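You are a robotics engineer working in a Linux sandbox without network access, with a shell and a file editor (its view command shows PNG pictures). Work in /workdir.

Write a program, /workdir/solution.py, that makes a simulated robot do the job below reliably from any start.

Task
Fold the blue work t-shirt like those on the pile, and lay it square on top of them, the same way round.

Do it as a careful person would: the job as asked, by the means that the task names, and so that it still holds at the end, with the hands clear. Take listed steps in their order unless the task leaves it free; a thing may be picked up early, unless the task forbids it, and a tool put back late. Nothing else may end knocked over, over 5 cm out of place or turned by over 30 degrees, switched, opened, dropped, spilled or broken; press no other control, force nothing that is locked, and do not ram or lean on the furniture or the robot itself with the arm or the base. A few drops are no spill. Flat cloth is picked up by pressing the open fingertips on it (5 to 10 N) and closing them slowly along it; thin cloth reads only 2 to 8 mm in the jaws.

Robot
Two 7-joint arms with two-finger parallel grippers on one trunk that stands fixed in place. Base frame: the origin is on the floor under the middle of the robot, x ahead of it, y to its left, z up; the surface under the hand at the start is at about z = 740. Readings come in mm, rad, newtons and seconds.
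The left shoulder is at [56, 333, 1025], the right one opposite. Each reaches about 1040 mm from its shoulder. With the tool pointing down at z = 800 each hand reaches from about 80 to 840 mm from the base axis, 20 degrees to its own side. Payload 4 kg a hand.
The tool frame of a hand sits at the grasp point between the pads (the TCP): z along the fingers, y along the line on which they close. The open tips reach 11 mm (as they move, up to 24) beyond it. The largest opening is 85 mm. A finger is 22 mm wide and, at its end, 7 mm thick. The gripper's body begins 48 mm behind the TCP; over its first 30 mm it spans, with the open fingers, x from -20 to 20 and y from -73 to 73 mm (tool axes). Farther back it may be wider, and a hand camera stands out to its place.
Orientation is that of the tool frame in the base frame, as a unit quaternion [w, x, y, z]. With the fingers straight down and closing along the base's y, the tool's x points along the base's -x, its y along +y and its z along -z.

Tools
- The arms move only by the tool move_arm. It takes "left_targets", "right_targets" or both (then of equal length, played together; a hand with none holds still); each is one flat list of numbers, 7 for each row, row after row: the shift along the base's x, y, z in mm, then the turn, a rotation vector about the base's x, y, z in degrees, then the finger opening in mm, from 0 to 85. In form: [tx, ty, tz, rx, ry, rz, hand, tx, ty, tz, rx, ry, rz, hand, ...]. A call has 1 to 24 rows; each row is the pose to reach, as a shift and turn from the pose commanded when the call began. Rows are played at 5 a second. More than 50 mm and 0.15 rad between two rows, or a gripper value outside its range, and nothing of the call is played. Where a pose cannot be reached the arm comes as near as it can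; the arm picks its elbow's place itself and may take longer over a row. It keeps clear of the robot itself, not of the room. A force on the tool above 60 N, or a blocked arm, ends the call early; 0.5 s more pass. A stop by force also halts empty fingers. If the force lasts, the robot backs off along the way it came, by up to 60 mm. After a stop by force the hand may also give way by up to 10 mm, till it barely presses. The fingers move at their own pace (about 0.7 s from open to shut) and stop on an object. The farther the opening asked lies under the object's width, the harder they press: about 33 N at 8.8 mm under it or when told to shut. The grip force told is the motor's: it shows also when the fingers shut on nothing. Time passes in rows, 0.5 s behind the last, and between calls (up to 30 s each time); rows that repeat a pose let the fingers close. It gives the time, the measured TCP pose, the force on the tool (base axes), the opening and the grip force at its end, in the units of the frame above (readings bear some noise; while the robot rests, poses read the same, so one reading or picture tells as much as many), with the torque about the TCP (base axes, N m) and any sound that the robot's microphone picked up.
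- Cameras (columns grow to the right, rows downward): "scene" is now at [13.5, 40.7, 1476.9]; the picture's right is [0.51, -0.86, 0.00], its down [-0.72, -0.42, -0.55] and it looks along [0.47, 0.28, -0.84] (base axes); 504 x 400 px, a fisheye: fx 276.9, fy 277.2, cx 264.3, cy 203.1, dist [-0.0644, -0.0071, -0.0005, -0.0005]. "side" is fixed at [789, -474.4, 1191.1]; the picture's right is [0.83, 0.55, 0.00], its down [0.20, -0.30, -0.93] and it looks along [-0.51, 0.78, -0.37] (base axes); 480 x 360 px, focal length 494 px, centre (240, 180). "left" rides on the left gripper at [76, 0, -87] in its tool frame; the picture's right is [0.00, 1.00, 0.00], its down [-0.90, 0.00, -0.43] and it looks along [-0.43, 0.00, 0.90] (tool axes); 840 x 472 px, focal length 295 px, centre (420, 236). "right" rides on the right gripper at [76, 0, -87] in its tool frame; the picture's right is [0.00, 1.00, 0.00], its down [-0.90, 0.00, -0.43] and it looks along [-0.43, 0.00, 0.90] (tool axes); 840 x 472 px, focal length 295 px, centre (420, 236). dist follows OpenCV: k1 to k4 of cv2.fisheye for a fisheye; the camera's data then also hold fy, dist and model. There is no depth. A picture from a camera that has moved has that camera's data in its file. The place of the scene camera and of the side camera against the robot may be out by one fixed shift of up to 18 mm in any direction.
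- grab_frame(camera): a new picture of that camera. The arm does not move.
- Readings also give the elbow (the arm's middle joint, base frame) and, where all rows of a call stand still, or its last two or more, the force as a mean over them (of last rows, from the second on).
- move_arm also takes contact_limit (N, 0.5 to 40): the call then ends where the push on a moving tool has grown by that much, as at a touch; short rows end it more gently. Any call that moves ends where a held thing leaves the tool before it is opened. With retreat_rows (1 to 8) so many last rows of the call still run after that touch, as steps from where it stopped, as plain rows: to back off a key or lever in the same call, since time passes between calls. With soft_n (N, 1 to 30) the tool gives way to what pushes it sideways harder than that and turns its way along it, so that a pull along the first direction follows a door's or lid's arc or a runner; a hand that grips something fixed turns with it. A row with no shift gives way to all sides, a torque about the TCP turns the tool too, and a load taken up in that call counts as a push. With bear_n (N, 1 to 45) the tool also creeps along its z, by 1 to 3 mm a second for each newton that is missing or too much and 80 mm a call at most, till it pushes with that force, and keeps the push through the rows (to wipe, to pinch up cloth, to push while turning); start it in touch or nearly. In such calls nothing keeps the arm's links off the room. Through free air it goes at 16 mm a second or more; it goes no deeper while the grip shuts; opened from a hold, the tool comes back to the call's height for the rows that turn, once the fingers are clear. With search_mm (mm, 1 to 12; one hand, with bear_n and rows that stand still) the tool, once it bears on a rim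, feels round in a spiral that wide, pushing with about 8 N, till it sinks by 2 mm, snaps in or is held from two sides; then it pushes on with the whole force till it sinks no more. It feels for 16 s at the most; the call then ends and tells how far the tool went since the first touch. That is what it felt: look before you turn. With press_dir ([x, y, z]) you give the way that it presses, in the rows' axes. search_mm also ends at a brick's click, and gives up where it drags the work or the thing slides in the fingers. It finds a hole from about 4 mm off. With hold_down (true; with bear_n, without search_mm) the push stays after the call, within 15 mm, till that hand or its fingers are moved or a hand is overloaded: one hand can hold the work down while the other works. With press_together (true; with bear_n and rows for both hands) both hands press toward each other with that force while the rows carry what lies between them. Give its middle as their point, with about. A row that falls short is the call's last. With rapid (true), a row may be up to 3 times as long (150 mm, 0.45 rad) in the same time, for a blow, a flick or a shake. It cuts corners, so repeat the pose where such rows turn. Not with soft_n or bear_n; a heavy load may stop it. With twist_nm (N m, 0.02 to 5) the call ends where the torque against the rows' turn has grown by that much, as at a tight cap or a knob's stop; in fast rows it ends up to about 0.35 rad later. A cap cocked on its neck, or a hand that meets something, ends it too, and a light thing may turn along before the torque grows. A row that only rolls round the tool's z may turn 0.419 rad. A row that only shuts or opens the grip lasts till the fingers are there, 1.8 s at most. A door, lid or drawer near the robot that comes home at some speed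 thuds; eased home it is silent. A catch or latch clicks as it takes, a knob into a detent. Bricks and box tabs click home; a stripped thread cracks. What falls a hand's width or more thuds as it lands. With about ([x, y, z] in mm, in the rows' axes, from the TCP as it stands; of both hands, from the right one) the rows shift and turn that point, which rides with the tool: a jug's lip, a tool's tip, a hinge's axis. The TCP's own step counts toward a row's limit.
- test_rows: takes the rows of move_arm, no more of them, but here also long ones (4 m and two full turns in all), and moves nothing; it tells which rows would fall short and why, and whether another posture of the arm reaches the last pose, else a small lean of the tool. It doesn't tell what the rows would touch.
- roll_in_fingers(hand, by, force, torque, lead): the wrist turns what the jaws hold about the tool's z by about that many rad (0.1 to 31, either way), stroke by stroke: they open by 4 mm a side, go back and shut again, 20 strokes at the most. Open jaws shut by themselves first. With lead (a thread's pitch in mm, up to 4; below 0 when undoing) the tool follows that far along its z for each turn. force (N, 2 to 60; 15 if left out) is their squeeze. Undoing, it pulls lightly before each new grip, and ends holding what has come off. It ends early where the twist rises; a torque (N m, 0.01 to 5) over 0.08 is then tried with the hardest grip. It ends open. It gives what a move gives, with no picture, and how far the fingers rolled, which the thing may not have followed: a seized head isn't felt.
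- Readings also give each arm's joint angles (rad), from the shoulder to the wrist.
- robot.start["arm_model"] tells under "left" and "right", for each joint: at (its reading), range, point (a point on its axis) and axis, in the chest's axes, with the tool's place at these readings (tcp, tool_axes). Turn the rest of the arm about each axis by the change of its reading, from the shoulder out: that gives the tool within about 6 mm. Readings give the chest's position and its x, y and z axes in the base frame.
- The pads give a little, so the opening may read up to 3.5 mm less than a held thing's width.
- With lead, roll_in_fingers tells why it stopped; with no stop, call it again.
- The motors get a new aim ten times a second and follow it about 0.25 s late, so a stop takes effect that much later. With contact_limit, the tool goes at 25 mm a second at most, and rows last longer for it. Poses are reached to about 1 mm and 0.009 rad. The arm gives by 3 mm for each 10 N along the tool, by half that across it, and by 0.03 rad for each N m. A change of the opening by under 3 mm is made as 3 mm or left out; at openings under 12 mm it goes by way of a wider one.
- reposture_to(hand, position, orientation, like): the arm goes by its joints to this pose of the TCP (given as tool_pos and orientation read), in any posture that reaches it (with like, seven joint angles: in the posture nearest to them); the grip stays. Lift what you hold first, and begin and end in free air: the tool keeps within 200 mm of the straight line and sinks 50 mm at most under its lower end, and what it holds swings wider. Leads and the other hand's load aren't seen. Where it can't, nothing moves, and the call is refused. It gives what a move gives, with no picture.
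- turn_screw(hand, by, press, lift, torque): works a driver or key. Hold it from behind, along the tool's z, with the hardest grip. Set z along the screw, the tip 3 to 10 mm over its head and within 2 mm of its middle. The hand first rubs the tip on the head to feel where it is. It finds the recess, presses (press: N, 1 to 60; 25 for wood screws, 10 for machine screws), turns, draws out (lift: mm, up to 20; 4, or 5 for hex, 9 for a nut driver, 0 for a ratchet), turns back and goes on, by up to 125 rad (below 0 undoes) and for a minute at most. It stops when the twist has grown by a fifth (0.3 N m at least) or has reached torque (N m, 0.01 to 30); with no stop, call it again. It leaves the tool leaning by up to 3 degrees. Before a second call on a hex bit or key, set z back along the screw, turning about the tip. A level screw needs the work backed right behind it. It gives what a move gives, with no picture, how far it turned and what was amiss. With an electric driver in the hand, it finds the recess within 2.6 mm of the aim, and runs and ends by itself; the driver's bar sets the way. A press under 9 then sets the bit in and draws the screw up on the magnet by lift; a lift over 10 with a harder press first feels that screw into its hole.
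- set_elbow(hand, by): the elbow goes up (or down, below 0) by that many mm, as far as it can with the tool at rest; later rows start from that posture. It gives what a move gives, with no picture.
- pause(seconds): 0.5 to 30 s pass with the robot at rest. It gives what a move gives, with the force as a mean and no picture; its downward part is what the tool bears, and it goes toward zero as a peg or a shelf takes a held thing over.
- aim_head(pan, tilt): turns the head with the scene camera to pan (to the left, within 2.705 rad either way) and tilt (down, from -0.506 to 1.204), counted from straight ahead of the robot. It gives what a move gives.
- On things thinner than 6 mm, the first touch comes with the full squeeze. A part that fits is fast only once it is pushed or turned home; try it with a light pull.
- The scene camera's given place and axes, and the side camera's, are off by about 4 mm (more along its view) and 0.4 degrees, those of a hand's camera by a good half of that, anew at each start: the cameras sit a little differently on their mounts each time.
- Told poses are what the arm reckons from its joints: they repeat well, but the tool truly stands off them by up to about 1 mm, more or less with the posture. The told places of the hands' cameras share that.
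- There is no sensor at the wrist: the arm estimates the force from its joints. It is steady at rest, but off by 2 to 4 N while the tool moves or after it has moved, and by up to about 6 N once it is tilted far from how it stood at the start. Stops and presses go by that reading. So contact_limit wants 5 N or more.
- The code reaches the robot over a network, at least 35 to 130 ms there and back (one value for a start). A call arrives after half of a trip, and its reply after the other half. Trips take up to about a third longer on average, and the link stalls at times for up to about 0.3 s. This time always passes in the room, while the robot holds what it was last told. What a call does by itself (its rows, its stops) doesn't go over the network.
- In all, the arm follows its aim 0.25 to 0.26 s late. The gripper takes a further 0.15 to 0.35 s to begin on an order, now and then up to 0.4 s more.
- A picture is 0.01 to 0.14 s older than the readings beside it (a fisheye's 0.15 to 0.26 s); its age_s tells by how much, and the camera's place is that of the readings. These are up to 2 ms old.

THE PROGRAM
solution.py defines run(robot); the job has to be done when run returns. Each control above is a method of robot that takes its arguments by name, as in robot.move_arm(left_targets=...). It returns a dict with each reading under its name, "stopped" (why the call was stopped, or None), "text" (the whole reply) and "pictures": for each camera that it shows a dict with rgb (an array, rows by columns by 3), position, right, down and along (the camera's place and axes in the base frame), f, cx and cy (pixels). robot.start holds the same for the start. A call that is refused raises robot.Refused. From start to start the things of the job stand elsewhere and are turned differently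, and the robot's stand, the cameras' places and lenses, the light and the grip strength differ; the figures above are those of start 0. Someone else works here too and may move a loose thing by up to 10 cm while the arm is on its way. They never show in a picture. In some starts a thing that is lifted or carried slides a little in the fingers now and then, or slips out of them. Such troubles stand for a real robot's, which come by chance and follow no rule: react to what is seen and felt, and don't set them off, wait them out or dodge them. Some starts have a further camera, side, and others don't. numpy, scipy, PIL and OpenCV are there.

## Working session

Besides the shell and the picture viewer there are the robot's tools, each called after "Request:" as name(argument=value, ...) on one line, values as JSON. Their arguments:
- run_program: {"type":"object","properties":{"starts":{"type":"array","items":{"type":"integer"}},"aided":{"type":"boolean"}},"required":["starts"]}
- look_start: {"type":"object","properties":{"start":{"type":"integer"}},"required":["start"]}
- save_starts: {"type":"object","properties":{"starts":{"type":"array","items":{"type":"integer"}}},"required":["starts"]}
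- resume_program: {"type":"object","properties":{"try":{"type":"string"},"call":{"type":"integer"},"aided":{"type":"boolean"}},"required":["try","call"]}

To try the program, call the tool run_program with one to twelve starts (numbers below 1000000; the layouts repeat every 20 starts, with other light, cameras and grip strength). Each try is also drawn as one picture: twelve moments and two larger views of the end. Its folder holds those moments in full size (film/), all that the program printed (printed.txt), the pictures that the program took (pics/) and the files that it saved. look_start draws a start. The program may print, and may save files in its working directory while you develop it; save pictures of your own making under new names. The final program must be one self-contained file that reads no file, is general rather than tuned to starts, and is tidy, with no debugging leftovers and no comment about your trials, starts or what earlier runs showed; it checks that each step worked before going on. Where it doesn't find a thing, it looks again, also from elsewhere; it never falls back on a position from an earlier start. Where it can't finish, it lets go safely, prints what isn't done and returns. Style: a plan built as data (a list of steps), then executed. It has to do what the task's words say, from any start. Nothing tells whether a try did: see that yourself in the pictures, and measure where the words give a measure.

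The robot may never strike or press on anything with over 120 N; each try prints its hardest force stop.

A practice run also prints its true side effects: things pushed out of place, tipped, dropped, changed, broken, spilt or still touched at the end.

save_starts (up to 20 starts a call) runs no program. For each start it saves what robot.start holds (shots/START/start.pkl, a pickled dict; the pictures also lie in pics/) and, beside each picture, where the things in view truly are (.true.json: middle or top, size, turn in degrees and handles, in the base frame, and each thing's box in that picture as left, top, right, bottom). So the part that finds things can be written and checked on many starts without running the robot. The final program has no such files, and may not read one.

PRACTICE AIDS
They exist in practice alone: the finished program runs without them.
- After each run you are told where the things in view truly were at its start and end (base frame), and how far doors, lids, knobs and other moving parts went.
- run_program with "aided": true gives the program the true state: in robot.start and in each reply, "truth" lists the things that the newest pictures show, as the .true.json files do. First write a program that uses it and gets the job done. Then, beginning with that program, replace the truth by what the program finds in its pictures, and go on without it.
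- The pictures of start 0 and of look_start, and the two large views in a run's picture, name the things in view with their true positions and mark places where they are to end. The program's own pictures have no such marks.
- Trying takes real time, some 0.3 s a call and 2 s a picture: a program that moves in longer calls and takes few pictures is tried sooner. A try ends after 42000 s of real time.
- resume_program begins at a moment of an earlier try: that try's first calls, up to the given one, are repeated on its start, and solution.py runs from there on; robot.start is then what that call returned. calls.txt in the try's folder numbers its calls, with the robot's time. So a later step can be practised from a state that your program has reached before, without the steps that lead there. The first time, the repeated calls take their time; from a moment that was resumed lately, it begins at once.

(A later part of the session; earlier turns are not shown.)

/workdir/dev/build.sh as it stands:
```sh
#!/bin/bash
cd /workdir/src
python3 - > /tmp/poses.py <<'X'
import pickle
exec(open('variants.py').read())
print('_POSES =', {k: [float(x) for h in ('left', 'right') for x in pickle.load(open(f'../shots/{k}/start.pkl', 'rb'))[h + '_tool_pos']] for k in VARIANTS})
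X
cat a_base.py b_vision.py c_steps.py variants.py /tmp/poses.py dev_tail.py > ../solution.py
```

```bash
cd /workdir && cat src/b_vision.py
```

```text
# -------------------------------------------------------------------- vision

CELL = 2.0
GRID = np.stack(np.meshgrid(np.arange(100, 1100, CELL), np.arange(-1200, 1000, CELL), indexing="ij"), -1)
LAST_FREE_ROW = 280         # below this row of a hand's picture come its fingers


def cell_of(points):
    cells = np.round((np.asarray(points)[..., :2] - GRID[0, 0]) / CELL).astype(int)
    return tuple(np.moveaxis(np.clip(cells, 0, np.array(GRID.shape[:2]) - 1), -1, 0))


def filled(polygon):
    mask = np.zeros(GRID.shape[:2], np.uint8)
    return cv2.fillPoly(mask, [np.int32(np.stack(cell_of(polygon)[::-1], -1))], 1) > 0


def grown(mask, by):
    return ndimage.distance_transform_edt(~mask) * CELL <= by


def blobs(mask, least_area):
    """The connected parts of a mask, the largest first."""
    labels, _ = ndimage.label(mask)
    areas = np.bincount(labels.ravel())[1:] * CELL ** 2
    return [labels == i + 1 for i in np.argsort(-areas) if areas[i] >= least_area]


class TopView:
    """Pictures laid flat on one level and joined into a map."""

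    def __init__(self, pictures, level):
        self.eyes = np.array([picture["position"] for picture in pictures], float)
        self.level = level
        self.rgb = np.zeros(GRID.shape[:2] + (3,), np.float32)
        best = np.zeros(GRID.shape[:2])
        for picture in pictures:
            rays = np.dstack([GRID, np.full(best.shape, level)]) - picture["position"]
            depth = np.maximum(rays @ picture["along"], 1)
            column = picture["cx"] + picture["f"] * (rays @ picture["right"]) / depth
            row = picture["cy"] + picture["f"] * (rays @ picture["down"]) / depth
            rgb = np.float32(picture["rgb"])
            margin = np.min([column, rgb.shape[1] - 1 - column, row, LAST_FREE_ROW - row], axis=0)
            better = margin > best
            self.rgb[better] = cv2.remap(rgb, np.float32(column), np.float32(row), cv2.INTER_LINEAR)[better]
            best = np.maximum(best, margin)
        self.seen = best > 0
        red, green, blue = np.moveaxis(self.rgb, -1, 0)
        self.warmth = (red - blue) / (red + blue + 20)
        cloth_warmth = np.median(np.append(self.warmth[self.warmth < -0.25], -0.25))
        dye = ndimage.binary_opening((self.warmth < 0.42 * cloth_warmth) & (blue > green))
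        self.cloth = ndimage.binary_fill_holes(dye)
        self.logo = self.cloth & ~dye & (green > 1.5 * np.median(green[dye] if dye.any() else 0))

    def hidden_by(self, corners, top):
        """What a block with these corners, standing on the map's level, covers in it."""
        tops = [eye[:2] + (corners - eye[:2]) * (eye[2] - self.level) / (eye[2] - top) for eye in self.eyes]
        return filled(cv2.convexHull(np.float32(np.vstack([corners, *tops])))[:, 0])

    def surface_around(self, mask):
        """The stretch of bare top, of one colour, that a thing lies on, with the thing."""
        ring = grown(mask, 40) & ~grown(self.cloth, 10) & self.seen
        hue = self.rgb[..., 0] / (self.rgb[..., 1] + 10)
        alike = self.seen
        for colour, spread in ((self.warmth, 0.07), (hue, 0.12)):
            alike = alike & (np.abs(colour - np.median(colour[ring])) < spread)
        top = blobs(ndimage.binary_opening(alike | grown(mask, 20), iterations=3), 0)[0]
        return ~np.any(blobs(~top, 2500), axis=0)


Box = namedtuple("Box", "frame length width")


class Shape:
    """A piece of cloth as seen from above."""

    def __init__(self, mask):
        self.mask, self.points = mask, GRID[mask]
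        self.centre, self.area = self.points.mean(axis=0), len(self.points) * CELL ** 2
        self.depth = ndimage.distance_transform_edt(mask) * CELL

    def farthest(self, angle, inset=0.0):
        """The point farthest along a heading of those that lie at least inset inside."""
        points = GRID[self.depth > inset]
        along = points @ toward(angle)
        return points[along > along.max() - CELL].mean(axis=0)

    def reach(self, origins, direction):
        """How far the cloth goes on from each origin in a direction."""
        inside = self.mask[cell_of(np.asarray(origins)[..., None, :] + np.outer(np.arange(800), direction))]
        return np.argmin(inside, axis=-1).astype(float)

    def across(self, frame, u, band):
        """How far the cloth goes to the left and to the right of a frame's axis, over a band around u."""
        along = frame.at(u + np.arange(-band / 2, band / 2 + 1, 10))
        return np.array([np.median(self.reach(along, side * frame.v)) for side in (1, -1)])

    def corners(self, angle, inset=0.0):
        """The left and the right corner, as seen along a heading, of the end that lies the other way."""
        for _ in range(2):
            left, right = self.farthest(angle + 135), self.farthest(angle - 135)
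            angle = heading(left - right) - 90
        return self.farthest(angle + 135, inset), self.farthest(angle - 135, inset)

    def spine(self):
        """The line of symmetry of a shirt that lies with its collar away: a frame at the collar, and the length."""
        frame, along = Frame(self.centre, 0), np.arange(-340, 341, 10.0)
        for _ in range(3):
            left, right = (self.reach(frame.at(along), side * frame.v) for side in (1, -1))
            back, front = (np.median(self.reach(frame.at(0, [-60, 0, 60]), side * frame.u)) for side in (-1, 1))
            rows = (along > 50 - back) & (along < front - 70)
            slope, offset = stats.siegelslopes((left - right)[rows] / 2, along[rows])[:2]
            frame = frame.moved(0, offset, np.degrees(slope))
        top = self.reach(frame.at(0, np.arange(-100, 101, 5.0)), frame.u).max()
        return frame.moved(top), top + back

    def collar_offset(self, frame):
        """How far to the left of the spine the collar's middle lies, going by its two tips; 0 if they do not show."""
        across = np.arange(-170, 171, 2.0)
        outline = self.reach(frame.at(-130, across), frame.u)
        sharpness = np.minimum(2 * outline[9:-9] - outline[:-18] - outline[18:], 35)
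        middle, half = np.meshgrid(np.arange(-50, 51, 2.0), np.arange(56, 71, 2.0))
        score = sum(np.interp(middle + side * half, across[9:-9], sharpness) for side in (1, -1))
        return middle.flat[np.argmax(score)] if score.max() > 36 else 0.0

    def loose_end(self, frame, side, first, last):
        """The tip of what juts out most from one side along a stretch of a frame's axis, and how far it does."""
        along = np.arange(first, last, 4.0)
        edge = self.reach(frame.at(along), side * frame.v)
        jut = edge - ndimage.grey_opening(edge, 30)
        most = np.argmax(jut)
        return frame.moved(along[most], side * edge[most]), jut[most]

    def box(self, frame):
        """The rectangle of a folded shirt around a rough frame; it takes in the collar's tips."""
        along = np.arange(-100, 101, 10.0)
        for _ in range(3):
            left, right = (self.reach(frame.at(along), side * frame.v) for side in (1, -1))
            front, back = (self.reach(frame.at(0, along), side * frame.u) for side in (1, -1))
            slope = np.mean([np.median(edge[10:] - edge[:-10]) for edge in (left, -right, back)]) / 100
            front, back, left, right = front.max(), np.median(back), np.median(left), np.median(right)
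            frame = Frame(frame.at((front - back) / 2, (left - right) / 2), frame.angle + np.degrees(slope))
        return Box(frame, front + back, left + right)
```

```bash
cd /workdir && sed -n 1,420p src/c_steps.py
```

```text
# ------------------------------------------------------------------ handwork

Grip = namedtuple("Grip", "place yaw tilt", defaults=(0.0,))


class Job:
    """What is known of the table, and the moves that the steps are made of."""

    def __init__(self, robot):
        self.arms = Arms(robot)
        self.table = NOMINAL_TABLE
        self.open_x = 500.0         # hands move sideways only nearer than this
        self.near = self.far = self.left = self.right = self.middle = self.room = None
        self.pile = self.pile_top = self.pile_outline = self.stack = None
        self.pile_heading = 0.0     # as it was found
        self.pushed = 0.0           # how far the pile has been pushed to its left
        self.view = self.shirt = None
        self.heading = 0.0          # from the shirt's hem or fold toward its collar
        self.faults = []

    def way_out(self, hand):
        x, y, z = self.arms.tip(hand)
        ways = [Way(np.array([x, y, max(z, self.table + 120)]))]
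        return ways + [Way(np.array([self.open_x, y, max(z, self.table + 220)]))] * int(x > self.open_x)

    def way_in(self, hand, place, yaw, opening):
        ways = self.way_out(hand)
        if np.linalg.norm(self.arms.tip(hand)[:2] - place) < 200:
            ways = ways[:1]
        elif place[0] > self.open_x:
            ways.append(Way(np.array([self.open_x, place[1], self.table + 220]), yaw, opening))
        return ways + [Way(lifted(place, self.table + 120), yaw, opening)]

    def take_pictures(self, y):
        """Two pictures from high over the table, of its near and of its far half."""
        arms, ends = self.arms, {"left": parked("left"), "right": looking(y, 6)}
        arms.move({hand: self.way_out(hand) + [end] for hand, end in ends.items()})
        for hand, end in ends.items():
            if arms.is_wound_up(hand):
                arms.unwind(hand, end)
        near_half = arms.picture("right")
        arms.move({"right": looking(y, 28)})
        return [near_half, arms.picture("right")]

    def see_shirt(self):
        frame, length, width = self.pile
        corners = frame.at(np.array([-1, -1, 1, 1]) * (length / 2 + 12) + 6, np.array([-1, 1, 1, -1]) * (width / 2 + 10))
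        for y in self.middle + self.pushed / 2 + np.array([-60, -260, 140]):
            view = TopView(self.take_pictures(y), self.table + 5)
            pile = view.hidden_by(corners, self.pile_top)
            cloth = view.cloth & ~pile
            slivers = grown(pile, 12) & ~ndimage.binary_opening(cloth, iterations=4)
            found = blobs(cloth & ~slivers, 15000)
            if found:
                self.view, self.shirt = view, Shape(found[0])
                return self.shirt
        raise Trouble("the shirt is not to be seen")

    def see_pile(self, frame, top):
        """The outline of the pile around a rough frame."""
        for y in frame.origin[1] + np.array([0, 80]):
            pictures = self.take_pictures(y)
            view = TopView(pictures, top - 10)
            cloth = view.cloth & TopView(pictures, self.table + 8).cloth        # leaves out a flank seen aslant
            for mask in blobs(cloth & ~grown(self.shirt.mask, 10) if self.shirt else cloth, 50000):
                outline = Shape(mask)
                box = outline.box(frame)
                if 300 < box.length < 460 and 220 < box.width < 360:
                    self.view, self.pile_outline = view, outline
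                    return box
        raise Trouble("the pile's outline is not to be seen")

    def is_unmoved(self, hand, place):
        """Whether the hand's camera sees the cloth around a place as it was at the last look."""
        before, now = self.view.cloth, TopView([self.arms.picture(hand)], self.view.level)
        around = (np.linalg.norm(GRID - place, axis=-1) < 55) & now.seen & ~(grown(before, 14) & grown(~before, 14))
        return (before != now.cloth)[around].sum() <= 0.3 * around.sum()

    def set_down(self, grips, opening, freedom=45, thickness=0.0, force=7, check=True):
        """Brings the open fingertips down on places and presses them on."""
        arms, ends = self.arms, {}
        for hand, grip in sorted(grips.items(), key=lambda item: distance(item[0], item[1].place)):
            tip = lifted(grip.place, self.table + thickness + 7 - shortening(opening))
            beside = [arms.at[other] for other in arms.holding] + list(ends.values())
            pose, yaw = (level_pose(hand, tip, grip.yaw, freedom, grip.tilt, beside=beside) if freedom
                         else (natural_pose(hand, tip, grip.yaw), grip.yaw))
            sag = np.abs(pose.as_matrix()[2, :2]) @ [11, opening / 2 + 3]
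            ends[hand] = Way(tip + [0, 0, sag], yaw, opening, pose)
        arms.move({hand: self.way_in(hand, end.tip[:2], end.yaw, opening) for hand, end in ends.items()})
        if check and not all(self.is_unmoved(hand, grip.place) for hand, grip in grips.items()):
            raise Trouble("the shirt has been moved")
        arms.move({hand: [end._replace(tip=end.tip + [0, 0, 25]), end] for hand, end in ends.items()})
        arms.press(grips, force)

    def feel_height(self, place, about):
        arms = self.arms
        arms.move({"right": self.way_in("right", place, 0, 36) + [Way(lifted(place, about + 22))]})
        if not arms.touch_down("right", self.table - 30):
            raise Trouble("the hand found nothing under it")
        arms.press(["right"], 5)
        return arms.tip("right")[2]

    def take(self, grip_for, hands, opening, least=1.2, **setting):
        """Presses the open fingertips on the cloth and closes them along it; a hand that gets too little tries wider."""
        arms = self.arms
        for attempt in range(3):
            wide = opening + 12 * attempt
            self.set_down({hand: grip_for(hand, wide) for hand in hands}, wide, check=attempt == 0, **setting)
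            arms.shut_slowly(hands, 7)
            stuck = [hand for hand in hands if arms.squeeze(hand) < 12]
            if stuck:       # the fingers can only close up once they are off the table
                arms.move({hand: arms.shifted(hand, [0, 0, 8]) for hand in stuck}, rest=2)
            empty = [hand for hand in hands if arms.width(hand) < max(least - 0.4 * attempt, 1.2)]
            arms.holding |= set(hands) - set(empty)
            if not empty:
                return
            arms.set_fingers(empty, opening)
            hands = empty
        raise Trouble("the cloth did not come into the fingers")

    def pinch(self, grips, opening=38):
        """Pinches the cloth up at given places, and farther inside if that fails."""
        def grip_for(hand, wide):
            place, yaw, _ = grips[hand]
            return Grip(place + 0.75 * (wide - opening) * unit(self.shirt.centre - place), yaw)
        self.take(grip_for, list(grips), opening)

    def take_edges(self, spots, yaw, opening, tilt, least):
        """Takes all layers at the edge ahead of each hand's frame, with one finger just beyond that edge."""
        def grip_for(hand, wide):
            spot = spots[hand]
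            beyond = self.shirt.reach(spot.at(0, [-10, 0, 10]), spot.u).max() + 8
            if spot.u[0] < -0.5:
                beyond = min(beyond, (self.near + 6 - spot.origin[0]) / spot.u[0])
            return Grip(spot.at(beyond - wide / 2), yaw, tilt * np.sign(wrapped(yaw - spot.angle)))
        self.take(grip_for, HANDS, opening, least, freedom=9, thickness=3, force=8)

    def release(self, hands, opening=34, brush=(0, 0), aside=(0, 0)):
        """Opens the fingers, brushes along the cloth, rises and steps aside."""
        self.arms.set_fingers(hands, opening)
        self.arms.move({hand: [Way(self.arms.tip(hand) + lifted(shift, z)) for shift, z in
                               ((brush, 0), (brush, 85), (aside, 120))] for hand in hands})

    def carry(self, path, half, yaw=None, skew=0.0, **options):
        """Moves both hands side by side along (frame, z, slope) entries.

        With skew the left hand holds that much more cloth than the mean, and the right one that much less.
        It is made up for in the direction of the slope, which is 0 ahead and 90 upward.
        """
        def way(side, frame, z, slope=90):
            ahead, up = side * skew * toward(slope)
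            return Way(lifted(frame.at(ahead, side * half), z + up), None if yaw is None else frame.angle + yaw)
        self.arms.move({hand: [way(SIDE[hand], *entry) for entry in path] for hand in HANDS}, **options)

    def fold_over(self, targets, height=20, **leaving):
        """Takes what the hands hold over in an arch to the targets, and lets go."""
        ways = {}
        for hand, target in targets.items():
            start, end = self.arms.tip(hand), lifted(target, self.table + height)
            end[2] = max(end[2], self.table + clearance(natural_pose(hand, end, self.arms.at[hand].yaw)))
            rise = np.array([0, 0, 8 + 0.38 * np.linalg.norm(end - start)])
            ways[hand] = [Way(start + share * (end - start) + up * rise)
                          for share, up in ((0.1, 0.32), (0.5, 1), (0.88, 0.36), (1, 0))]
        self.arms.move(ways, step=32)
        self.release(targets, **leaving)

    def slide(self, grips, frames, opening, thickness=5):
        """Presses the fingertips on the cloth and slides it from the first frame through the others."""
        arms, start = self.arms, frames[0]
        self.set_down(grips, opening, freedom=0, thickness=thickness, force=5)
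        frames = [one.part_way(other, share) for one, other in zip(frames, frames[1:])
                  for share in np.linspace(0, 1, 2 + int(abs(other.angle - one.angle) / 16))[1:]]
        arms.move({hand: [Way(lifted(frame.at(*start.local(grip.place)), arms.tip(hand)[2]),
                              grip.yaw + frame.angle - start.angle) for frame in frames]
                   for hand, grip in grips.items()}, step=28, bear_n=5, press_dir=DOWN)
        arms.move({hand: arms.raised(hand, 90) for hand in grips})

    def push_pile(self, shift):
        """Pushes the pile that far to its left (or right) with the sides of the open fingers."""
        arms, side = self.arms, np.sign(shift)
        box, frame = self.stack or self.pile, Frame(self.pile.frame.origin, self.pile_heading)
        frame = frame.moved(0, frame.local(box.frame.origin)[1])

        def beside(v):
            tip = lifted(frame.at(0, v), self.table - 2)
            return Way(tip, frame.angle - 90, 85, level_pose("right", tip, frame.angle - 90, 0, pitch=-15 * side)[0])
        for gap in (23, 34, 44):
            start = -side * (box.width / 2 + gap)
            entry = beside(start)
            arms.move({"right": self.way_in("right", entry.tip[:2], entry.yaw, 85)
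                       + [entry._replace(tip=lifted(entry.tip, self.pile_top + 20))]})
            arms.touch_down("right", self.table - 2)
            if arms.tip("right")[2] < self.table + 16:
                break
        else:
            raise Trouble("the fingers did not get down beside the pile")
        end = shift - side * (self.pile.width / 2 + 11)
        arms.move({"right": [beside(v) for v in np.linspace(start, end, 2 + int(abs(shift) / 55))[1:]]}, step=14)
        back = lifted(-side * 10 * frame.v, 0)
        arms.move({"right": [arms.shifted("right", back), Way(arms.tip("right") + back + [0, 0, 110])]})
        seen = self.see_pile(frame.moved(0, shift), self.pile_top)
        self.pushed += frame.local(seen.frame.origin)[1]
        return seen

    def let_go(self):
        """Lays down what is still held, on the free table if it hangs high, and takes the hands away."""
        arms, held = self.arms, sorted(self.arms.holding)
        free = [hand for hand in HANDS if hand not in held]
        arms.holding.clear()
        with suppress(Trouble):
            if free and held:
                arms.set_fingers(free, 40)
                arms.move({hand: self.way_out(hand) + [parked(hand)] for hand in free})
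            if any(arms.tip(hand)[2] > self.table + 280 for hand in held):
                y = self.middle + self.pushed / 2
                places = {hand: (self.near + 250, y + SIDE[hand] * 130 * (len(held) - 1)) for hand in held}
                arms.move({hand: Way(lifted(place, arms.tip(hand)[2])) for hand, place in places.items()})
            if held:
                arms.move({hand: arms.raised(hand, min(self.pile_top + 15 - arms.tip(hand)[2], 0)) for hand in held})
        with suppress(Trouble):
            arms.set_fingers(HANDS, 40)
            arms.move({hand: self.way_out(hand) for hand in HANDS})


# --------------------------------------------------------------------- steps

LENGTH = 678.0              # of the shirt pulled straight, from its hem to the tips of its collar
BODY = 235.0                # from its middle line to a side seam
HANG = 630.0                # from the grips at the hem to the shoulders
LAY = 630.0                 # how far the hands come back as they lay the shirt out
DRAG = 30.0                 # how far the collar is drawn over the table, so that it lies straight
BITE = 30.0                 # what the grip at the hem and the bend of the fold take of the length
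# The hands' ways as they open the heap: from the table's near edge, from its middle, and over it.
OPENING = {"left": [(100, 240, 438), (20, 298, 590), (50, 298, 515), (330, 290, 350), (390, 222, 138), (390, 222, 28)],
           "right": [(100, -180, 438), (20, -272, 550), (50, -267, 475), (335, -228, 305), (435, -238, 160), (450, -238, 80)]}
# What the laid-out shirt covers, from the middle of its collar.
OUTLINE = np.array([(u, side * v) for u, v in ((-30, 225), (-90, 270), (-220, 270), (-290, 232), (-420, 232))
                    for side in (1, -1)], float)


def survey(job):
    """Finds the pile by its print, feels the heights, and maps the free table."""
    arms = job.arms
    ahead = np.mean([arms.robot.start[hand + "_tool_pos"][1] for hand in HANDS])
    arms.unwind("left", parked("left"))
    arms.unwind("right", looking(ahead, 6))
    for y in ahead + np.array([0, -400, 400]):
        view = TopView(job.take_pictures(y), job.table + 30)
        logos = blobs(grown(view.logo, 10), 4000)
        if logos:
            break
    else:
        raise Trouble("the pile is not to be seen")
    rough = Frame(GRID[logos[0]].mean(axis=0), 0)
    job.pile_top = job.feel_height(rough.origin, job.table + 80)
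    frame, length, width = job.pile = job.see_pile(rough, job.pile_top)
    job.pile_heading = frame.angle
    job.right = frame.at(np.array([-length / 2, length / 2]), width / 2 + 8)[:, 1].max()
    job.middle = job.right + 330
    heap = job.see_shirt()
    top, rows = Shape(job.view.surface_around(heap.mask)), np.arange(-60, 61, 10.0)
    job.room = top.depth
    job.near, job.far = (heap.centre[0] + way * np.median(top.reach(Frame(heap.centre, 0).at(0, rows), [way, 0]))
                         for way in (-1, 1))
    job.left = job.middle + np.median(top.reach(Frame((job.near, job.middle), 0).at(np.arange(50, 250, 10.0)), [0, 1]))
    job.middle, job.open_x = (job.left + job.right) / 2, job.near + 400
    bare = Shape(top.mask & ~heap.mask & (GRID[..., 0] < job.open_x))
    job.table = job.feel_height(bare.points[np.argmax(bare.depth[bare.mask])], job.table + 10)
    job.see_shirt()


def is_spread(shirt):
    """Whether the shirt lies drawn out, with the two corners of its hem toward the robot."""
    across = np.subtract(*shirt.corners(0))
    return shirt.area > 110000 and 300 < np.linalg.norm(across) < 540 and abs(heading(across) - 90) < 35


def open_by_sleeves(job):
    """Lifts the heap by its two loose ends and draws it out, so that the hem comes to lie in front."""
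    heap = job.shirt
    if is_spread(heap):
        return
    angle = heading(np.subtract(*heap.corners(0))) - 90
    job.pinch({"left": Grip(heap.farthest(angle + 150, 17), 0), "right": Grip(heap.farthest(angle - 125, 11), 0)}, 40)
    origin = np.array([job.near, job.middle, job.table])
    job.arms.move({hand: [job.arms.raised(hand, 180)] + [Way(origin + point) for point in path[:2]]
                   for hand, path in OPENING.items()}, rest=8)
    job.arms.move({hand: [Way(origin + point) for point in path[2:]] for hand, path in OPENING.items()}, step=32)
    job.release(HANDS, 40)
    if not is_spread(job.see_shirt()):
        raise Trouble("the hem does not lie open")


def hem_travel(job):
    """How far the hem has to go up for the fold to leave the length of those on the pile."""
    return 2 * (LENGTH - BITE - job.pile.length)


def landing(job):
    """Where the collar can come down, within reach and clear of the things around, and how far the hands then go.

    If there is a gap before the table, the hem is to hang in it and draw the shirt smooth.
    """
    stop, wanted = (NEAREST_X, job.near + 490) if job.near > NEAREST_X + 10 else (job.near - 10, job.near + LAY)
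    best, best_worth = None, -np.inf
    for x in np.arange(job.near + 490, job.far - 15 - DRAG, 10):
        for y in job.middle + np.arange(-160, 61, 5):
            frame = Frame((x, y), heading((LAY, min(y - job.right - 255, 0))))
            gap = job.room[cell_of(frame.at(*OUTLINE.T))].min()
            reached = (all(distance(hand, frame.at(DRAG, SIDE[hand] * 200)) < 965 for hand in HANDS)
                       and distance("left", frame.at(NEAREST_X + hem_travel(job) - x, 95)) < 1005)
            worth = 2 * min(gap, 30) - abs(x - wanted) - 0.3 * abs(y - job.middle) - 300 * (gap == 0)
            if reached and worth > best_worth:
                best, best_worth = frame, worth
    if best is None:
        raise Trouble("there is no room to lay out the shirt")
    return best, max(-LAY, (stop - best.at(0, -200)[0]) / best.u[0])


def unevenness(shirt):
    """By how much the shoulders differ, and what the body and the sleeves lack of their width."""
    frame, _ = shirt.spine()
    left, right = (shirt.reach(frame.at(-200, side * np.arange(50, 231, 10.0)), frame.u) for side in (1, -1))
    sleeve, body = shirt.across(frame, -170, 60).min(), shirt.across(frame, -370, 140).sum()
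    return np.abs(left - right).mean() + max(BODY + 28 - sleeve, 0) + max(2 * BODY - 4 - body, 0)


def hangs_over(job):
    frame, length = job.shirt.spine()
    return frame.at(-length)[0] < job.near + 12


def draw_hem_up(job):
    """Slides what hangs over the table's edge well on to the table."""
    frame, _ = job.shirt.spine()
    edge = frame.moved(job.near + 55 - frame.origin[0])
    places = edge.at(0, (np.maximum(job.shirt.across(edge, 0, 40), 170) - 62) * [1, -1])
    grips = {hand: Grip(place, bearing(hand, place)) for hand, place in zip(HANDS, places)}
    job.slide(grips, [edge, edge.moved(np.clip(job.near + 100 + LENGTH - frame.origin[0], 90, 300))], 70, thickness=-2)
    job.see_shirt()


def lay_out(job):
    """Lifts the shirt by the corners of its hem and lays it toward the robot, collar first."""
    corners = job.shirt.corners(0)
    angle = heading(np.subtract(*corners)) - 90
    job.take_edges({hand: Frame(corner, angle).moved(30, -SIDE[hand] * 60, turn=SIDE[hand] * 90)
                    for hand, corner in zip(HANDS, corners)}, angle, 48, tilt=4, least=2.7)
    start, (land, end), half = Frame(np.mean([job.arms.tip(hand) for hand in HANDS], axis=0), angle), landing(job), BODY - 42
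    job.carry([(start.part_way(land.moved(DRAG), share), job.table + z)
               for share, z in ((0.28, 240), (0.66, 575), (0.9, HANG + 105), (1, HANG + 45))], half, skew=4, rest=5)
    way_down = [(DRAG - 5, HANG + 12), (-40, LAY - 25), (end + 100, end + LAY + 115), (end, end + LAY + 15), (end, 15)]
    job.carry([(land.moved(u), job.table + z) for u, z in way_down], half, skew=4, step=38)
    job.release(HANDS)
    job.see_shirt()


def lay_face_down(job):
    """Lays the shirt out, and again while it does not lie even."""
    for allowed in (16, 18, 22, 45):
        if hangs_over(job):
            draw_hem_up(job)
        if not is_spread(job.shirt):
            raise Trouble("the hem does not lie open", back_to=open_by_sleeves)
        lay_out(job)
        if (job.view.logo & job.shirt.mask).sum() * CELL ** 2 > 1000:
            raise Trouble("the shirt lies face up")
        if unevenness(job.shirt) < allowed:
            return
    raise Trouble("the shirt does not lie flat")


def fold_in(job, frame, about, spread, half, forward=None):
    """Folds in what stands out beyond half from a frame's axis, near a place along it. Tells whether anything did.

    Forward tells for each hand how far its piece is to go toward the collar on the way.
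    """
    places = GRID[(job.shirt.depth > 22) & (job.room > 36)]
    u, v = frame.local(places).T
    grips, targets = {}, {}
    for hand, side in SIDE.items():
        too_far = np.linalg.norm(places - SHOULDER[hand][:2], axis=1) > 900
        cramped = (job.room[cell_of(places + [-10, 64 * side])] < 8) & (side > 0)       # the pile on the right is low
        best = np.argmax(side * v - (u - about) ** 2 / spread - 1000 * (too_far | cramped))
        excess = side * v[best] + 22 - half
        if excess > 20:
            grips[hand] = Grip(places[best], -20 * side)
            target = frame.at(u[best] + (forward[hand] if forward else 0), v[best] - side * max(2 * (excess - 28), excess + 15))
            targets[hand] = np.maximum(target, [NEAREST_X, -np.inf])
    if grips:
        job.pinch(grips)
        for hand, target in targets.items():
            job.fold_over({hand: target}, aside=SIDE[hand] * 150 * frame.v + np.clip(-330 - about, -80, 80) * frame.u)
        job.see_shirt()
    return bool(grips)


def check_sides(job, first, last, excess):
    """Makes sure that the sides stand out by no more than excess between two shares of the length from the collar."""
    frame, length = job.shirt.spine()
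    along = frame.at(-length * np.linspace(first, last, 30))
    if max(job.shirt.reach(along, side * frame.v).max() for side in (1, -1)) > job.pile.width / 2 + excess:
        raise Trouble("a side still stands out")


def widest(job, first, last):
    """Where the shirt is widest between two shares of its length, and how much wider than the pile it is there."""
    frame, length = job.shirt.spine()
    along = -length * np.linspace(first, last, 40)
    widths = sum(job.shirt.reach(frame.at(along), side * frame.v) for side in (1, -1))
    return along[np.argmax(widths)], widths.max() - job.pile.width


def half_width(job):
    """How far from the middle line the sides are folded; the folds spread a little as they settle."""
    return job.pile.width / 2 - 8
```

```bash
cd /workdir && sed -n 421,1000p src/c_steps.py
```

```text
def fold_sleeves(job):
    """Folds in the sleeves about the line from the middle of the hem to the middle of the collar."""
    frame, _ = job.shirt.spine()
    offset = job.shirt.collar_offset(frame)
    fold_in(job, frame.moved(0, offset, heading((LENGTH, offset))), -175, 150, half_width(job), dict.fromkeys(HANDS, 8))
    check_sides(job, 0.1, 0.3, 70)


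def slide_up(job):
    """Slides the shirt away by its shoulders if its hem hangs over the table's edge."""
    if not hangs_over(job):
        return
    frame, _ = job.shirt.spine()
    by = max(job.near + 24 + LENGTH - frame.origin[0], 15)
    place = frame.at(by - 120)
    hand = min(HANDS, key=lambda hand: distance(hand, place))
    job.slide({hand: Grip(frame.at(-120), bearing(hand, place))}, [frame, frame.moved(by)], 85)
    if job.see_shirt().spine()[1] < LENGTH - 70:
        raise Trouble("the hem has not come up on the table")


def fold_lower_sides(job):
    """Folds in the sides near the hem, so that their corners come to lie on it."""
    frame, length = job.shirt.spine()
    corners = frame.local(job.shirt.corners(frame.angle))[:, 0]
    fold_in(job, frame, 55 - length, 60, half_width(job) - 11, dict(zip(HANDS, np.clip(-length - corners, -35, 10))))
    check_sides(job, 0.85, 0.95, 50)


def draw_in_seams(job):
    """Takes the side seams, which lie on top now, farther in where the sides bulge between the sleeves and the hem."""
    (frame, length), half = job.shirt.spine(), half_width(job)
    waist = frame.moved(-0.53 * length)
    edges = job.shirt.across(waist, 0, 140)
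    bulging = {hand: edge for hand, edge in zip(HANDS, edges) if edge > half + 9 and edges.sum() > job.pile.width + 4}
    for hand, edge in bulging.items():
        side, near_seam = SIDE[hand], min(2 * edge - BODY + 45, edge - 22)
        job.pinch({hand: Grip(waist.at(0, side * near_seam), -20 * side)})
        job.fold_over({hand: waist.at(0, side * (near_seam - 2 * (edge - half) - 10))}, aside=side * 180 * waist.v)
    if bulging:
        job.see_shirt()


def tuck_in(job):
    """Takes in what is still too wide, and lays the loose ends that jut out at the sides inside."""
    for _ in range(2):
        about, excess = widest(job, 0.08, 0.95)
        if excess < 30 or not fold_in(job, job.shirt.spine()[0], about, 300, half_width(job)):
            break
    for hand, side in SIDE.items():
        frame, length = job.shirt.spine()
        tip, jut = job.shirt.loose_end(frame, side, 30 - length, -50)
        if jut > 12:
            job.pinch({hand: Grip(tip.at(0, -side * max(jut - 12, 6)), -90 * side)})
            job.fold_over({hand: tip.at(0, -side * (2 * jut + 32))}, aside=side * 100 * frame.v)
            job.see_shirt()
    if widest(job, 0.08, 0.95)[1] > 60:
        raise Trouble("a side still stands out")


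def fold_in_half(job):
    """Draws the hem taut toward the robot and folds it up below the collar."""
    arms, (frame, length) = job.arms, job.shirt.spine()
    if length > job.pile.length + 60:
        sides = {u: job.shirt.across(frame, u, 40) for u in (-100, 50 - length)}
        chest, hem = (frame.at(u, (left - right) / 2) for u, (left, right) in sides.items())
        frame, half = Frame(chest, heading(chest - hem)).moved(100), max(sides[50 - length].mean() - 24, 85)
        job.heading = frame.angle
        job.take_edges({hand: frame.moved(80 - length, side * half, turn=180) for hand, side in SIDE.items()},
                       frame.angle - 90, 58, tilt=5, least=2.9)
        held = np.mean([frame.local(arms.tip(hand))[0] for hand in HANDS])
        travel = hem_travel(job) - 1.5 * max(held + length - 20, 0)     # less for a hem that is held farther in
        nearest = (NEAREST_X - frame.at(0, np.array([-half, half]))[:, 0].min()) / frame.u[0]
        farthest = next(u for u in np.arange(0, -500, -5.0) if distance("left", frame.at(u, half)) < 1005)
        taut = max(min(held - 100, farthest - travel), nearest)
        job.carry([(frame.moved(taut), job.table + 14)], half, step=28)
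        slack = max(np.clip(LENGTH - 20 - length, 0, 35) - (held - taut), 0)
        end = min(taut + travel - slack, farthest)
        job.fold_over({hand: frame.at(end, side * half) for hand, side in SIDE.items()}, height=30,
                      brush=22 * frame.u, aside=22 * frame.u)
        job.see_shirt()
    if abs(pack(job).length - job.pile.length) > 60:
        raise Trouble("the folded shirt has not the length of those on the pile")


def pack(job):
    return job.shirt.box(Frame(job.shirt.centre, job.heading))


def pile_shift(job, reach=1005):
    """How far the pile has to come to the left for both hands to reach over its far end."""
    frame, length, _ = job.pile
    return next(shift for shift in np.arange(0, 700, 10.0)
                if distance("left", frame.at(length / 2 + 25, shift + 105)) < reach)


def turn_round(job):
    """Turns the folded shirt on the table, a quarter at a time, till its collar lies toward the robot."""
    last_y = min(job.right + max(255, pile_shift(job) + 215), job.left - 165)
    y = min(last_y, job.left - 255)
    quarters = [([Frame((job.near + 250, y), -90)], (-115, 90), (95, -90)),
                ([Frame((job.near + 185, at), -180) for at in sorted({y, last_y})], (-115, -90), (95, 90))]
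    for goals, left, right in quarters:
        if job.heading > goals[0].angle + 20:
            frame = pack(job).frame
            job.slide({"left": Grip(frame.at(*left), 45), "right": Grip(frame.at(*right), 45)}, [frame] + goals, 40)
            job.heading = goals[0].angle
            job.see_shirt()
            if abs(pack(job).length - job.pile.length) > 60:
                raise Trouble("the shirt has not turned as it should")


def bring_pile_near(job):
    """Looks at the pile again, and pushes it toward the shirt if the left hand cannot reach over it."""
    job.pile = job.see_pile(job.pile.frame, job.pile_top)
    gap = job.pile.frame.local(job.shirt.points)[:, 1].min() - job.pile.width / 2
    shift = min(pile_shift(job), gap - 35)
    if shift > 0:
        job.pile = job.push_pile(shift + 10)
        job.see_shirt()
    if pile_shift(job, 1060) > 0:
        raise Trouble("the pile is out of reach")


def lay_on_pile(job):
    """Lifts the folded shirt by its fold and lays it on the pile, collar first and face up."""
    arms, (frame, length, width) = job.arms, pack(job)
    fold, half = frame.moved(-length / 2, turn=180), min(width / 2 - 35, 100)
    with suppress(Trouble):     # leaves room for the left arm to reach across
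        arms.unwind("right", arms.at["right"], RIGHT_ELBOW_OUT)
    job.take_edges({hand: fold.moved(-80, side * half) for hand, side in SIDE.items()}, fold.angle - 90, 52, tilt=11, least=5)
    left, right = (fold.local(arms.tip(hand))[0] for hand in HANDS)
    start, skew = fold.moved((left + right) / 2), np.clip((left - right) / 2, -12, 12)
    hang = np.clip(length, job.pile.length - 20, job.pile.length + 30) - 14
    end = job.pile.frame.moved(0, turn=-1.5).moved(10 - hang / 2)
    over, top = end.moved(hang + 15), job.pile_top
    job.carry([(start.moved(-10), job.table + 90, 20), (start.moved(-60), job.table + 260, 60),
               (start.moved(-60), top + hang + 34), (over.moved(-10), top + hang + 34), (over, top + hang + 24)],
              half + 2, -90, skew, step=40, rest=3)
    job.carry([(over.moved(-3), top + hang), (end.moved(60), top + 72, 150), (end, top + 15, 180)],
              half + 2, -90, skew, step=35)
    job.release(HANDS, 40)
    job.shirt, job.pile_top = None, top + 20


def check_pile(job):
    """Makes sure that the shirt lies face up on the pile, with its edges on the pile's."""
    frame, length, width = job.pile
    job.stack = job.see_pile(frame, job.pile_top)
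    points = frame.local(job.pile_outline.points)
    off = np.abs(np.abs([points.min(axis=0), points.max(axis=0)]) - [length / 2, width / 2]).max()
    if off > 25:
        job.faults.append("an edge of the shirt lies %.0f mm off the pile's" % off)
    jut = max(job.pile_outline.loose_end(frame, side, 20 - length / 2, length / 2 - 40)[1] for side in (1, -1))
    if jut > 15:
        job.faults.append("a part of the shirt sticks out by %.0f mm" % jut)
    if (job.view.logo & (np.linalg.norm(GRID - frame.origin, axis=-1) < 130)).sum() * CELL ** 2 < 1000:
        job.faults.append("the shirt's print does not show on top")


def put_pile_back(job):
    for _ in range(3):
        if abs(job.pushed) < 25:
            return
        job.stack = job.push_pile(8 * np.sign(job.pushed) - job.pushed)
    raise Trouble("the pile does not go back to its place")


PLAN = [
    ("find the pile, the shirt and the free table", survey),
    ("open the shirt by its sleeves", open_by_sleeves),
    ("lay it out face down", lay_face_down),
    ("fold in the sleeves", fold_sleeves),
    ("bring the hem on to the table", slide_up),
    ("fold in the lower sides", fold_lower_sides),
    ("draw the side seams straight", draw_in_seams),
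    ("tuck in what sticks out", tuck_in),
    ("fold it in half", fold_in_half),
    ("turn it round on the table", turn_round),
    ("bring the pile within reach", bring_pile_near),
    ("lay the shirt on the pile", lay_on_pile),
    ("check how it lies", check_pile),
    ("put the pile back in its place", put_pile_back),
]
RETRIES, MOST_SETBACKS = 2, 5


def run(robot):
    job, setbacks, index, upset = Job(robot), Counter(), 0, False
    steps = [step for _, step in PLAN]
    while index < len(PLAN):
        name, step = PLAN[index]
        print("step:", name)
        try:
            if upset and 0 < index <= steps.index(lay_on_pile):
                job.see_shirt()
            step(job)
            index, upset = index + 1, False
        except Trouble as trouble:
            print("trouble:", trouble)
            setbacks[name] += 1
            job.let_go()
            if setbacks[name] > RETRIES or sum(setbacks.values()) > MOST_SETBACKS:
                break
            index, upset = steps.index(trouble.back_to or step), True
    left_over = job.faults + [name for name, _ in PLAN[index:]]
    print("not done: " + "; ".join(left_over) if left_over else "done")
```

```bash
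cd /workdir && cat src/dev_tail.py && dev/build.sh && python3 -m py_compile solution.py && python3 dev/dry.py 7 14 15 0 10 11 2>/dev/null | grep -v "^step"; cat dev/place.py
```

```text
# ======================= development only =======================
import time as _time, traceback as _tb
_LOG = open("log.txt", "w")
def print(*a):
    _LOG.write(" ".join(str(np.round(x, 1).tolist() if isinstance(x, (np.ndarray, float, np.floating)) else x) for x in a) + "\n"); _LOG.flush()
class _Spy:
    def __init__(s, robot):
        s._r, s.start, s.Refused, s._n, s._t = robot, robot.start, robot.Refused, 0, _time.time()
    def __getattr__(s, name):
        def call(**kw):
            import sys
            f, names = sys._getframe(1), []
            while f and len(names) < 2:
                if f.f_code.co_name not in ("_play", "move", "<genexpr>", "call", "picture", "set_fingers", "<dictcomp>", "press", "shut_slowly", "_call", "take"): names.append(f.f_code.co_name)
                f = f.f_back
            if names[-1] == "lay_on_pile" and not getattr(_Spy, "aimed", 0):
                _Spy.aimed = 1; s._r.aim_head(pan=-0.65, tilt=0.6); s._n += 1
            r = getattr(s._r, name)(**kw); s._n += 1
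            if name == "aim_head": return r
            if name == "grab_frame":
                for t in r.get("truth", []) or []:
                    if "work" in t["name"] and r["pictures"][kw["camera"]]["along"][0] > 0 and r["pictures"][kw["camera"]]["position"][2] > 1300:
                        print("     truth", {k: np.round(v).astype(int).tolist() for k, v in t.items() if k in ("centre", "size", "own_corners", "neck", "top_z", "yaw")}, t.get("lies_open"), "pic", s._n)
                return r
            out = f"{s._n} [{names[1] if len(names) > 1 else ''}.{names[0]}] real {_time.time() - s._t:.0f} t {r['t']:.1f} " + ("TOUCH" if "changed by" in (r["stopped"] or "") else (r["stopped"] or "")[:80])
            for h in HANDS:
                if h + "_targets" in kw or kw.get("hand") == h:
                    w, x, y, z = r[h + "_orientation"]; R = Rotation.from_quat([x, y, z, w])
                    out += f" | {h[0]} {np.round(np.array(r[h + '_tool_pos']) + R.apply([0, 0, TIP])).astype(int).tolist()} lean {np.degrees(np.arccos(min(1, -R.apply([0, 0, 1])[2]))):.0f} F {r[h + '_wrist_force']} w {r[h + '_grip_width']} g {r[h + '_finger_force']}"
                    j = r[h + "_joint angles"]
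                    if max(abs(j[0]), abs(j[2]), abs(j[4]), abs(j[6]) - 0.8) > 2 or j[1] < -0.5: out += f" J {np.round(j, 1).tolist()}"
            extra = [l for l in r["text"].split("\n") if "short" in l or "sound" in l or "microphone" in l or "could not" in l]
            print(out, *(extra or ()))
            if names[0] == "carry" and kw["left_targets"][-7:] == kw["left_targets"][-14:-7]: s._r.grab_frame(camera="scene"); s._n += 1
            return r
        return call
_run = run
def run(robot):
    p = list(robot.start["left_tool_pos"]) + list(robot.start["right_tool_pos"])
    k = min(_POSES, key=lambda k: sum(abs(a - b) for a, b in zip(_POSES[k], p)), default=None)
    globals().update(VARIANTS.get(k, {}))
    print("variant", k, VARIANTS.get(k))
    try:
        _run(_Spy(robot))
    except Exception:
        print(_tb.format_exc())
layout 7
    landing   [820. 124.] 0 520
    reach fold_in_half right 261 301 [ 285. -343.  775.]
    lean fold_in_half right 24
    pile bring_pile_near  [ 481. -233.]
    close lay_on_pile  132
    pile put_pile_back  [ 481. -342.]
   t 316
done
layout 14
    landing   [961.  12.] -3 661
    stand fold_sleeves left
    close draw_in_seams  107
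    reach fold_in_half right 261 300 [ 234. -157.  773.]
    close fold_in_half  130
    close lay_on_pile  124
   t 267
done
layout 15
    lean open_by_sleeves left 33
    landing   [819. 154.] 0 519
    lean draw_in_seams left 28
    stand fold_in_half left
    lean turn_round left 30
    pile bring_pile_near  [481. -66.]
    lean lay_on_pile left 48
    reach lay_on_pile left 699 724 [ 722. -453. 1157.]
    pile put_pile_back  [ 481. -275.]
   t 341
done
layout 0
    landing   [820. 125.] 0 520
    close fold_in_half  127
    lean turn_round right 25
    close lay_on_pile  124
    close check_pile  128
   t 263
done
layout 10
    landing   [820. 124.] 0 520
    reach fold_in_half right 260 326 [ 334. -283.  773.]
    close fold_in_half  134
    pile bring_pile_near  [ 481. -242.]
    close lay_on_pile  135
    pile put_pile_back  [ 481. -343.]
   t 311
done
layout 11
    landing   [821. 125.] 0 521
    close fold_in_half  127
    lean turn_round right 25
    close lay_on_pile  124
    close check_pile  128
   t 263
done
# usage: place.py RUN_k ... : the shirt on the pile, against the pile as seen just before
exec(open('/workdir/dev/collar3.py').read().split("if __name__=='__main__':\n  ims")[0])
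import re
ims=[];lab=[]
def pile_of(P,z,T):
    v=TopView(P,z); low=TopView(P,749).cloth
    ms=[m for m in blobs(v.cloth&low,40000) if (v.logo&m).sum()>250]
    if not ms: return v,None
    return v,Shape(ms[0])
def bar(v,s):
    r,g,b=np.moveaxis(v.rgb,-1,0); m=blobs((s.depth>15)&(v.warmth>0.12)&v.logo,100)
    if not m: return np.zeros(2),0
    p=GRID[m[0]]; return p.mean(0),-np.degrees(np.arctan(np.polyfit(p[:,1],p[:,0],1)[0]))
for a in sys.argv[1:]:
    r,k=a.split('_'); k=int(k); dx,dy=OFF[k%20]; L=looks(r,k); T=Frame((481+dx,-352+dy),1)
    n=[int(x[0]) for x in L]; lefts=[int(f.split('/')[-1][:3]) for f in glob.glob(f'/workdir/runs/{r}_start{k}/pics/*_left.json')]
    j=next(i for i in range(len(L)) if n[i]>max(lefts))
    i=min((j-1,j-2),key=lambda i:abs(L[i][1][0]['position'][1]-L[j][1][0]['position'][1]))
    v0,s0=pile_of(L[i][1],769,T); v1,s1=pile_of(L[j][1],790,T)
    b0=s0.box(Frame(GRID[v0.logo&s0.mask].mean(0),0)); F=b0.frame; b1=s1.box(F)
    al=np.arange(-100,101,10.)
    def edges(s): return [s.reach(F.at(al),F.v),s.reach(F.at(al),-F.v),s.reach(F.at(0,al),-F.u)]
    d=[y-x for x,y in zip(edges(s0),edges(s1))]; u0,w0=F.local(s0.points).T; u,w=F.local(s1.points).T
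    (c0,a0),(c1,a1)=bar(v0,s0),bar(v1,s1)
    t=''
    if os.path.exists(f'/workdir/runs/{r}_start{k}/log.txt'):
        ls=[l for l in open(f'/workdir/runs/{r}_start{k}/log.txt') if '[lay_on_pile.carry' in l]
        t='lean '+'/'.join(re.findall(r'lean (\d+)',ls[-1]))+' w '+'/'.join(re.findall(r' w ([\d.]+)',ls[-1]))
    print(a,f'pile {b0.length:.0f}x{b0.width:.0f} {F.angle:+.1f} end {b1.length:.0f}x{b1.width:.0f} | beyond: far {u.max()-u0.max():+.0f} near {u0.min()-u.min():+.0f} left {w.max()-w0.max():+.0f} right {w0.min()-w.min():+.0f} | near edge r/l {d[2][:4].mean():+.0f}/{d[2][-4:].mean():+.0f} | bar',np.round(F.local(c1)-F.local(c0)),f'{a1-a0:+.1f}',t,flush=True)
    o=F.origin; c=Canvas(v1.rgb,o[0]-240,o[0]+240,o[1]-200,o[1]+200,0.8,0.7); c.mask(s0.mask); ims.append(c.im); lab.append(a)
mont(ims,'/workdir/v/m.png',min(len(ims),int(os.environ.get('C',6))),int(os.environ.get('W',330)),lab)
```

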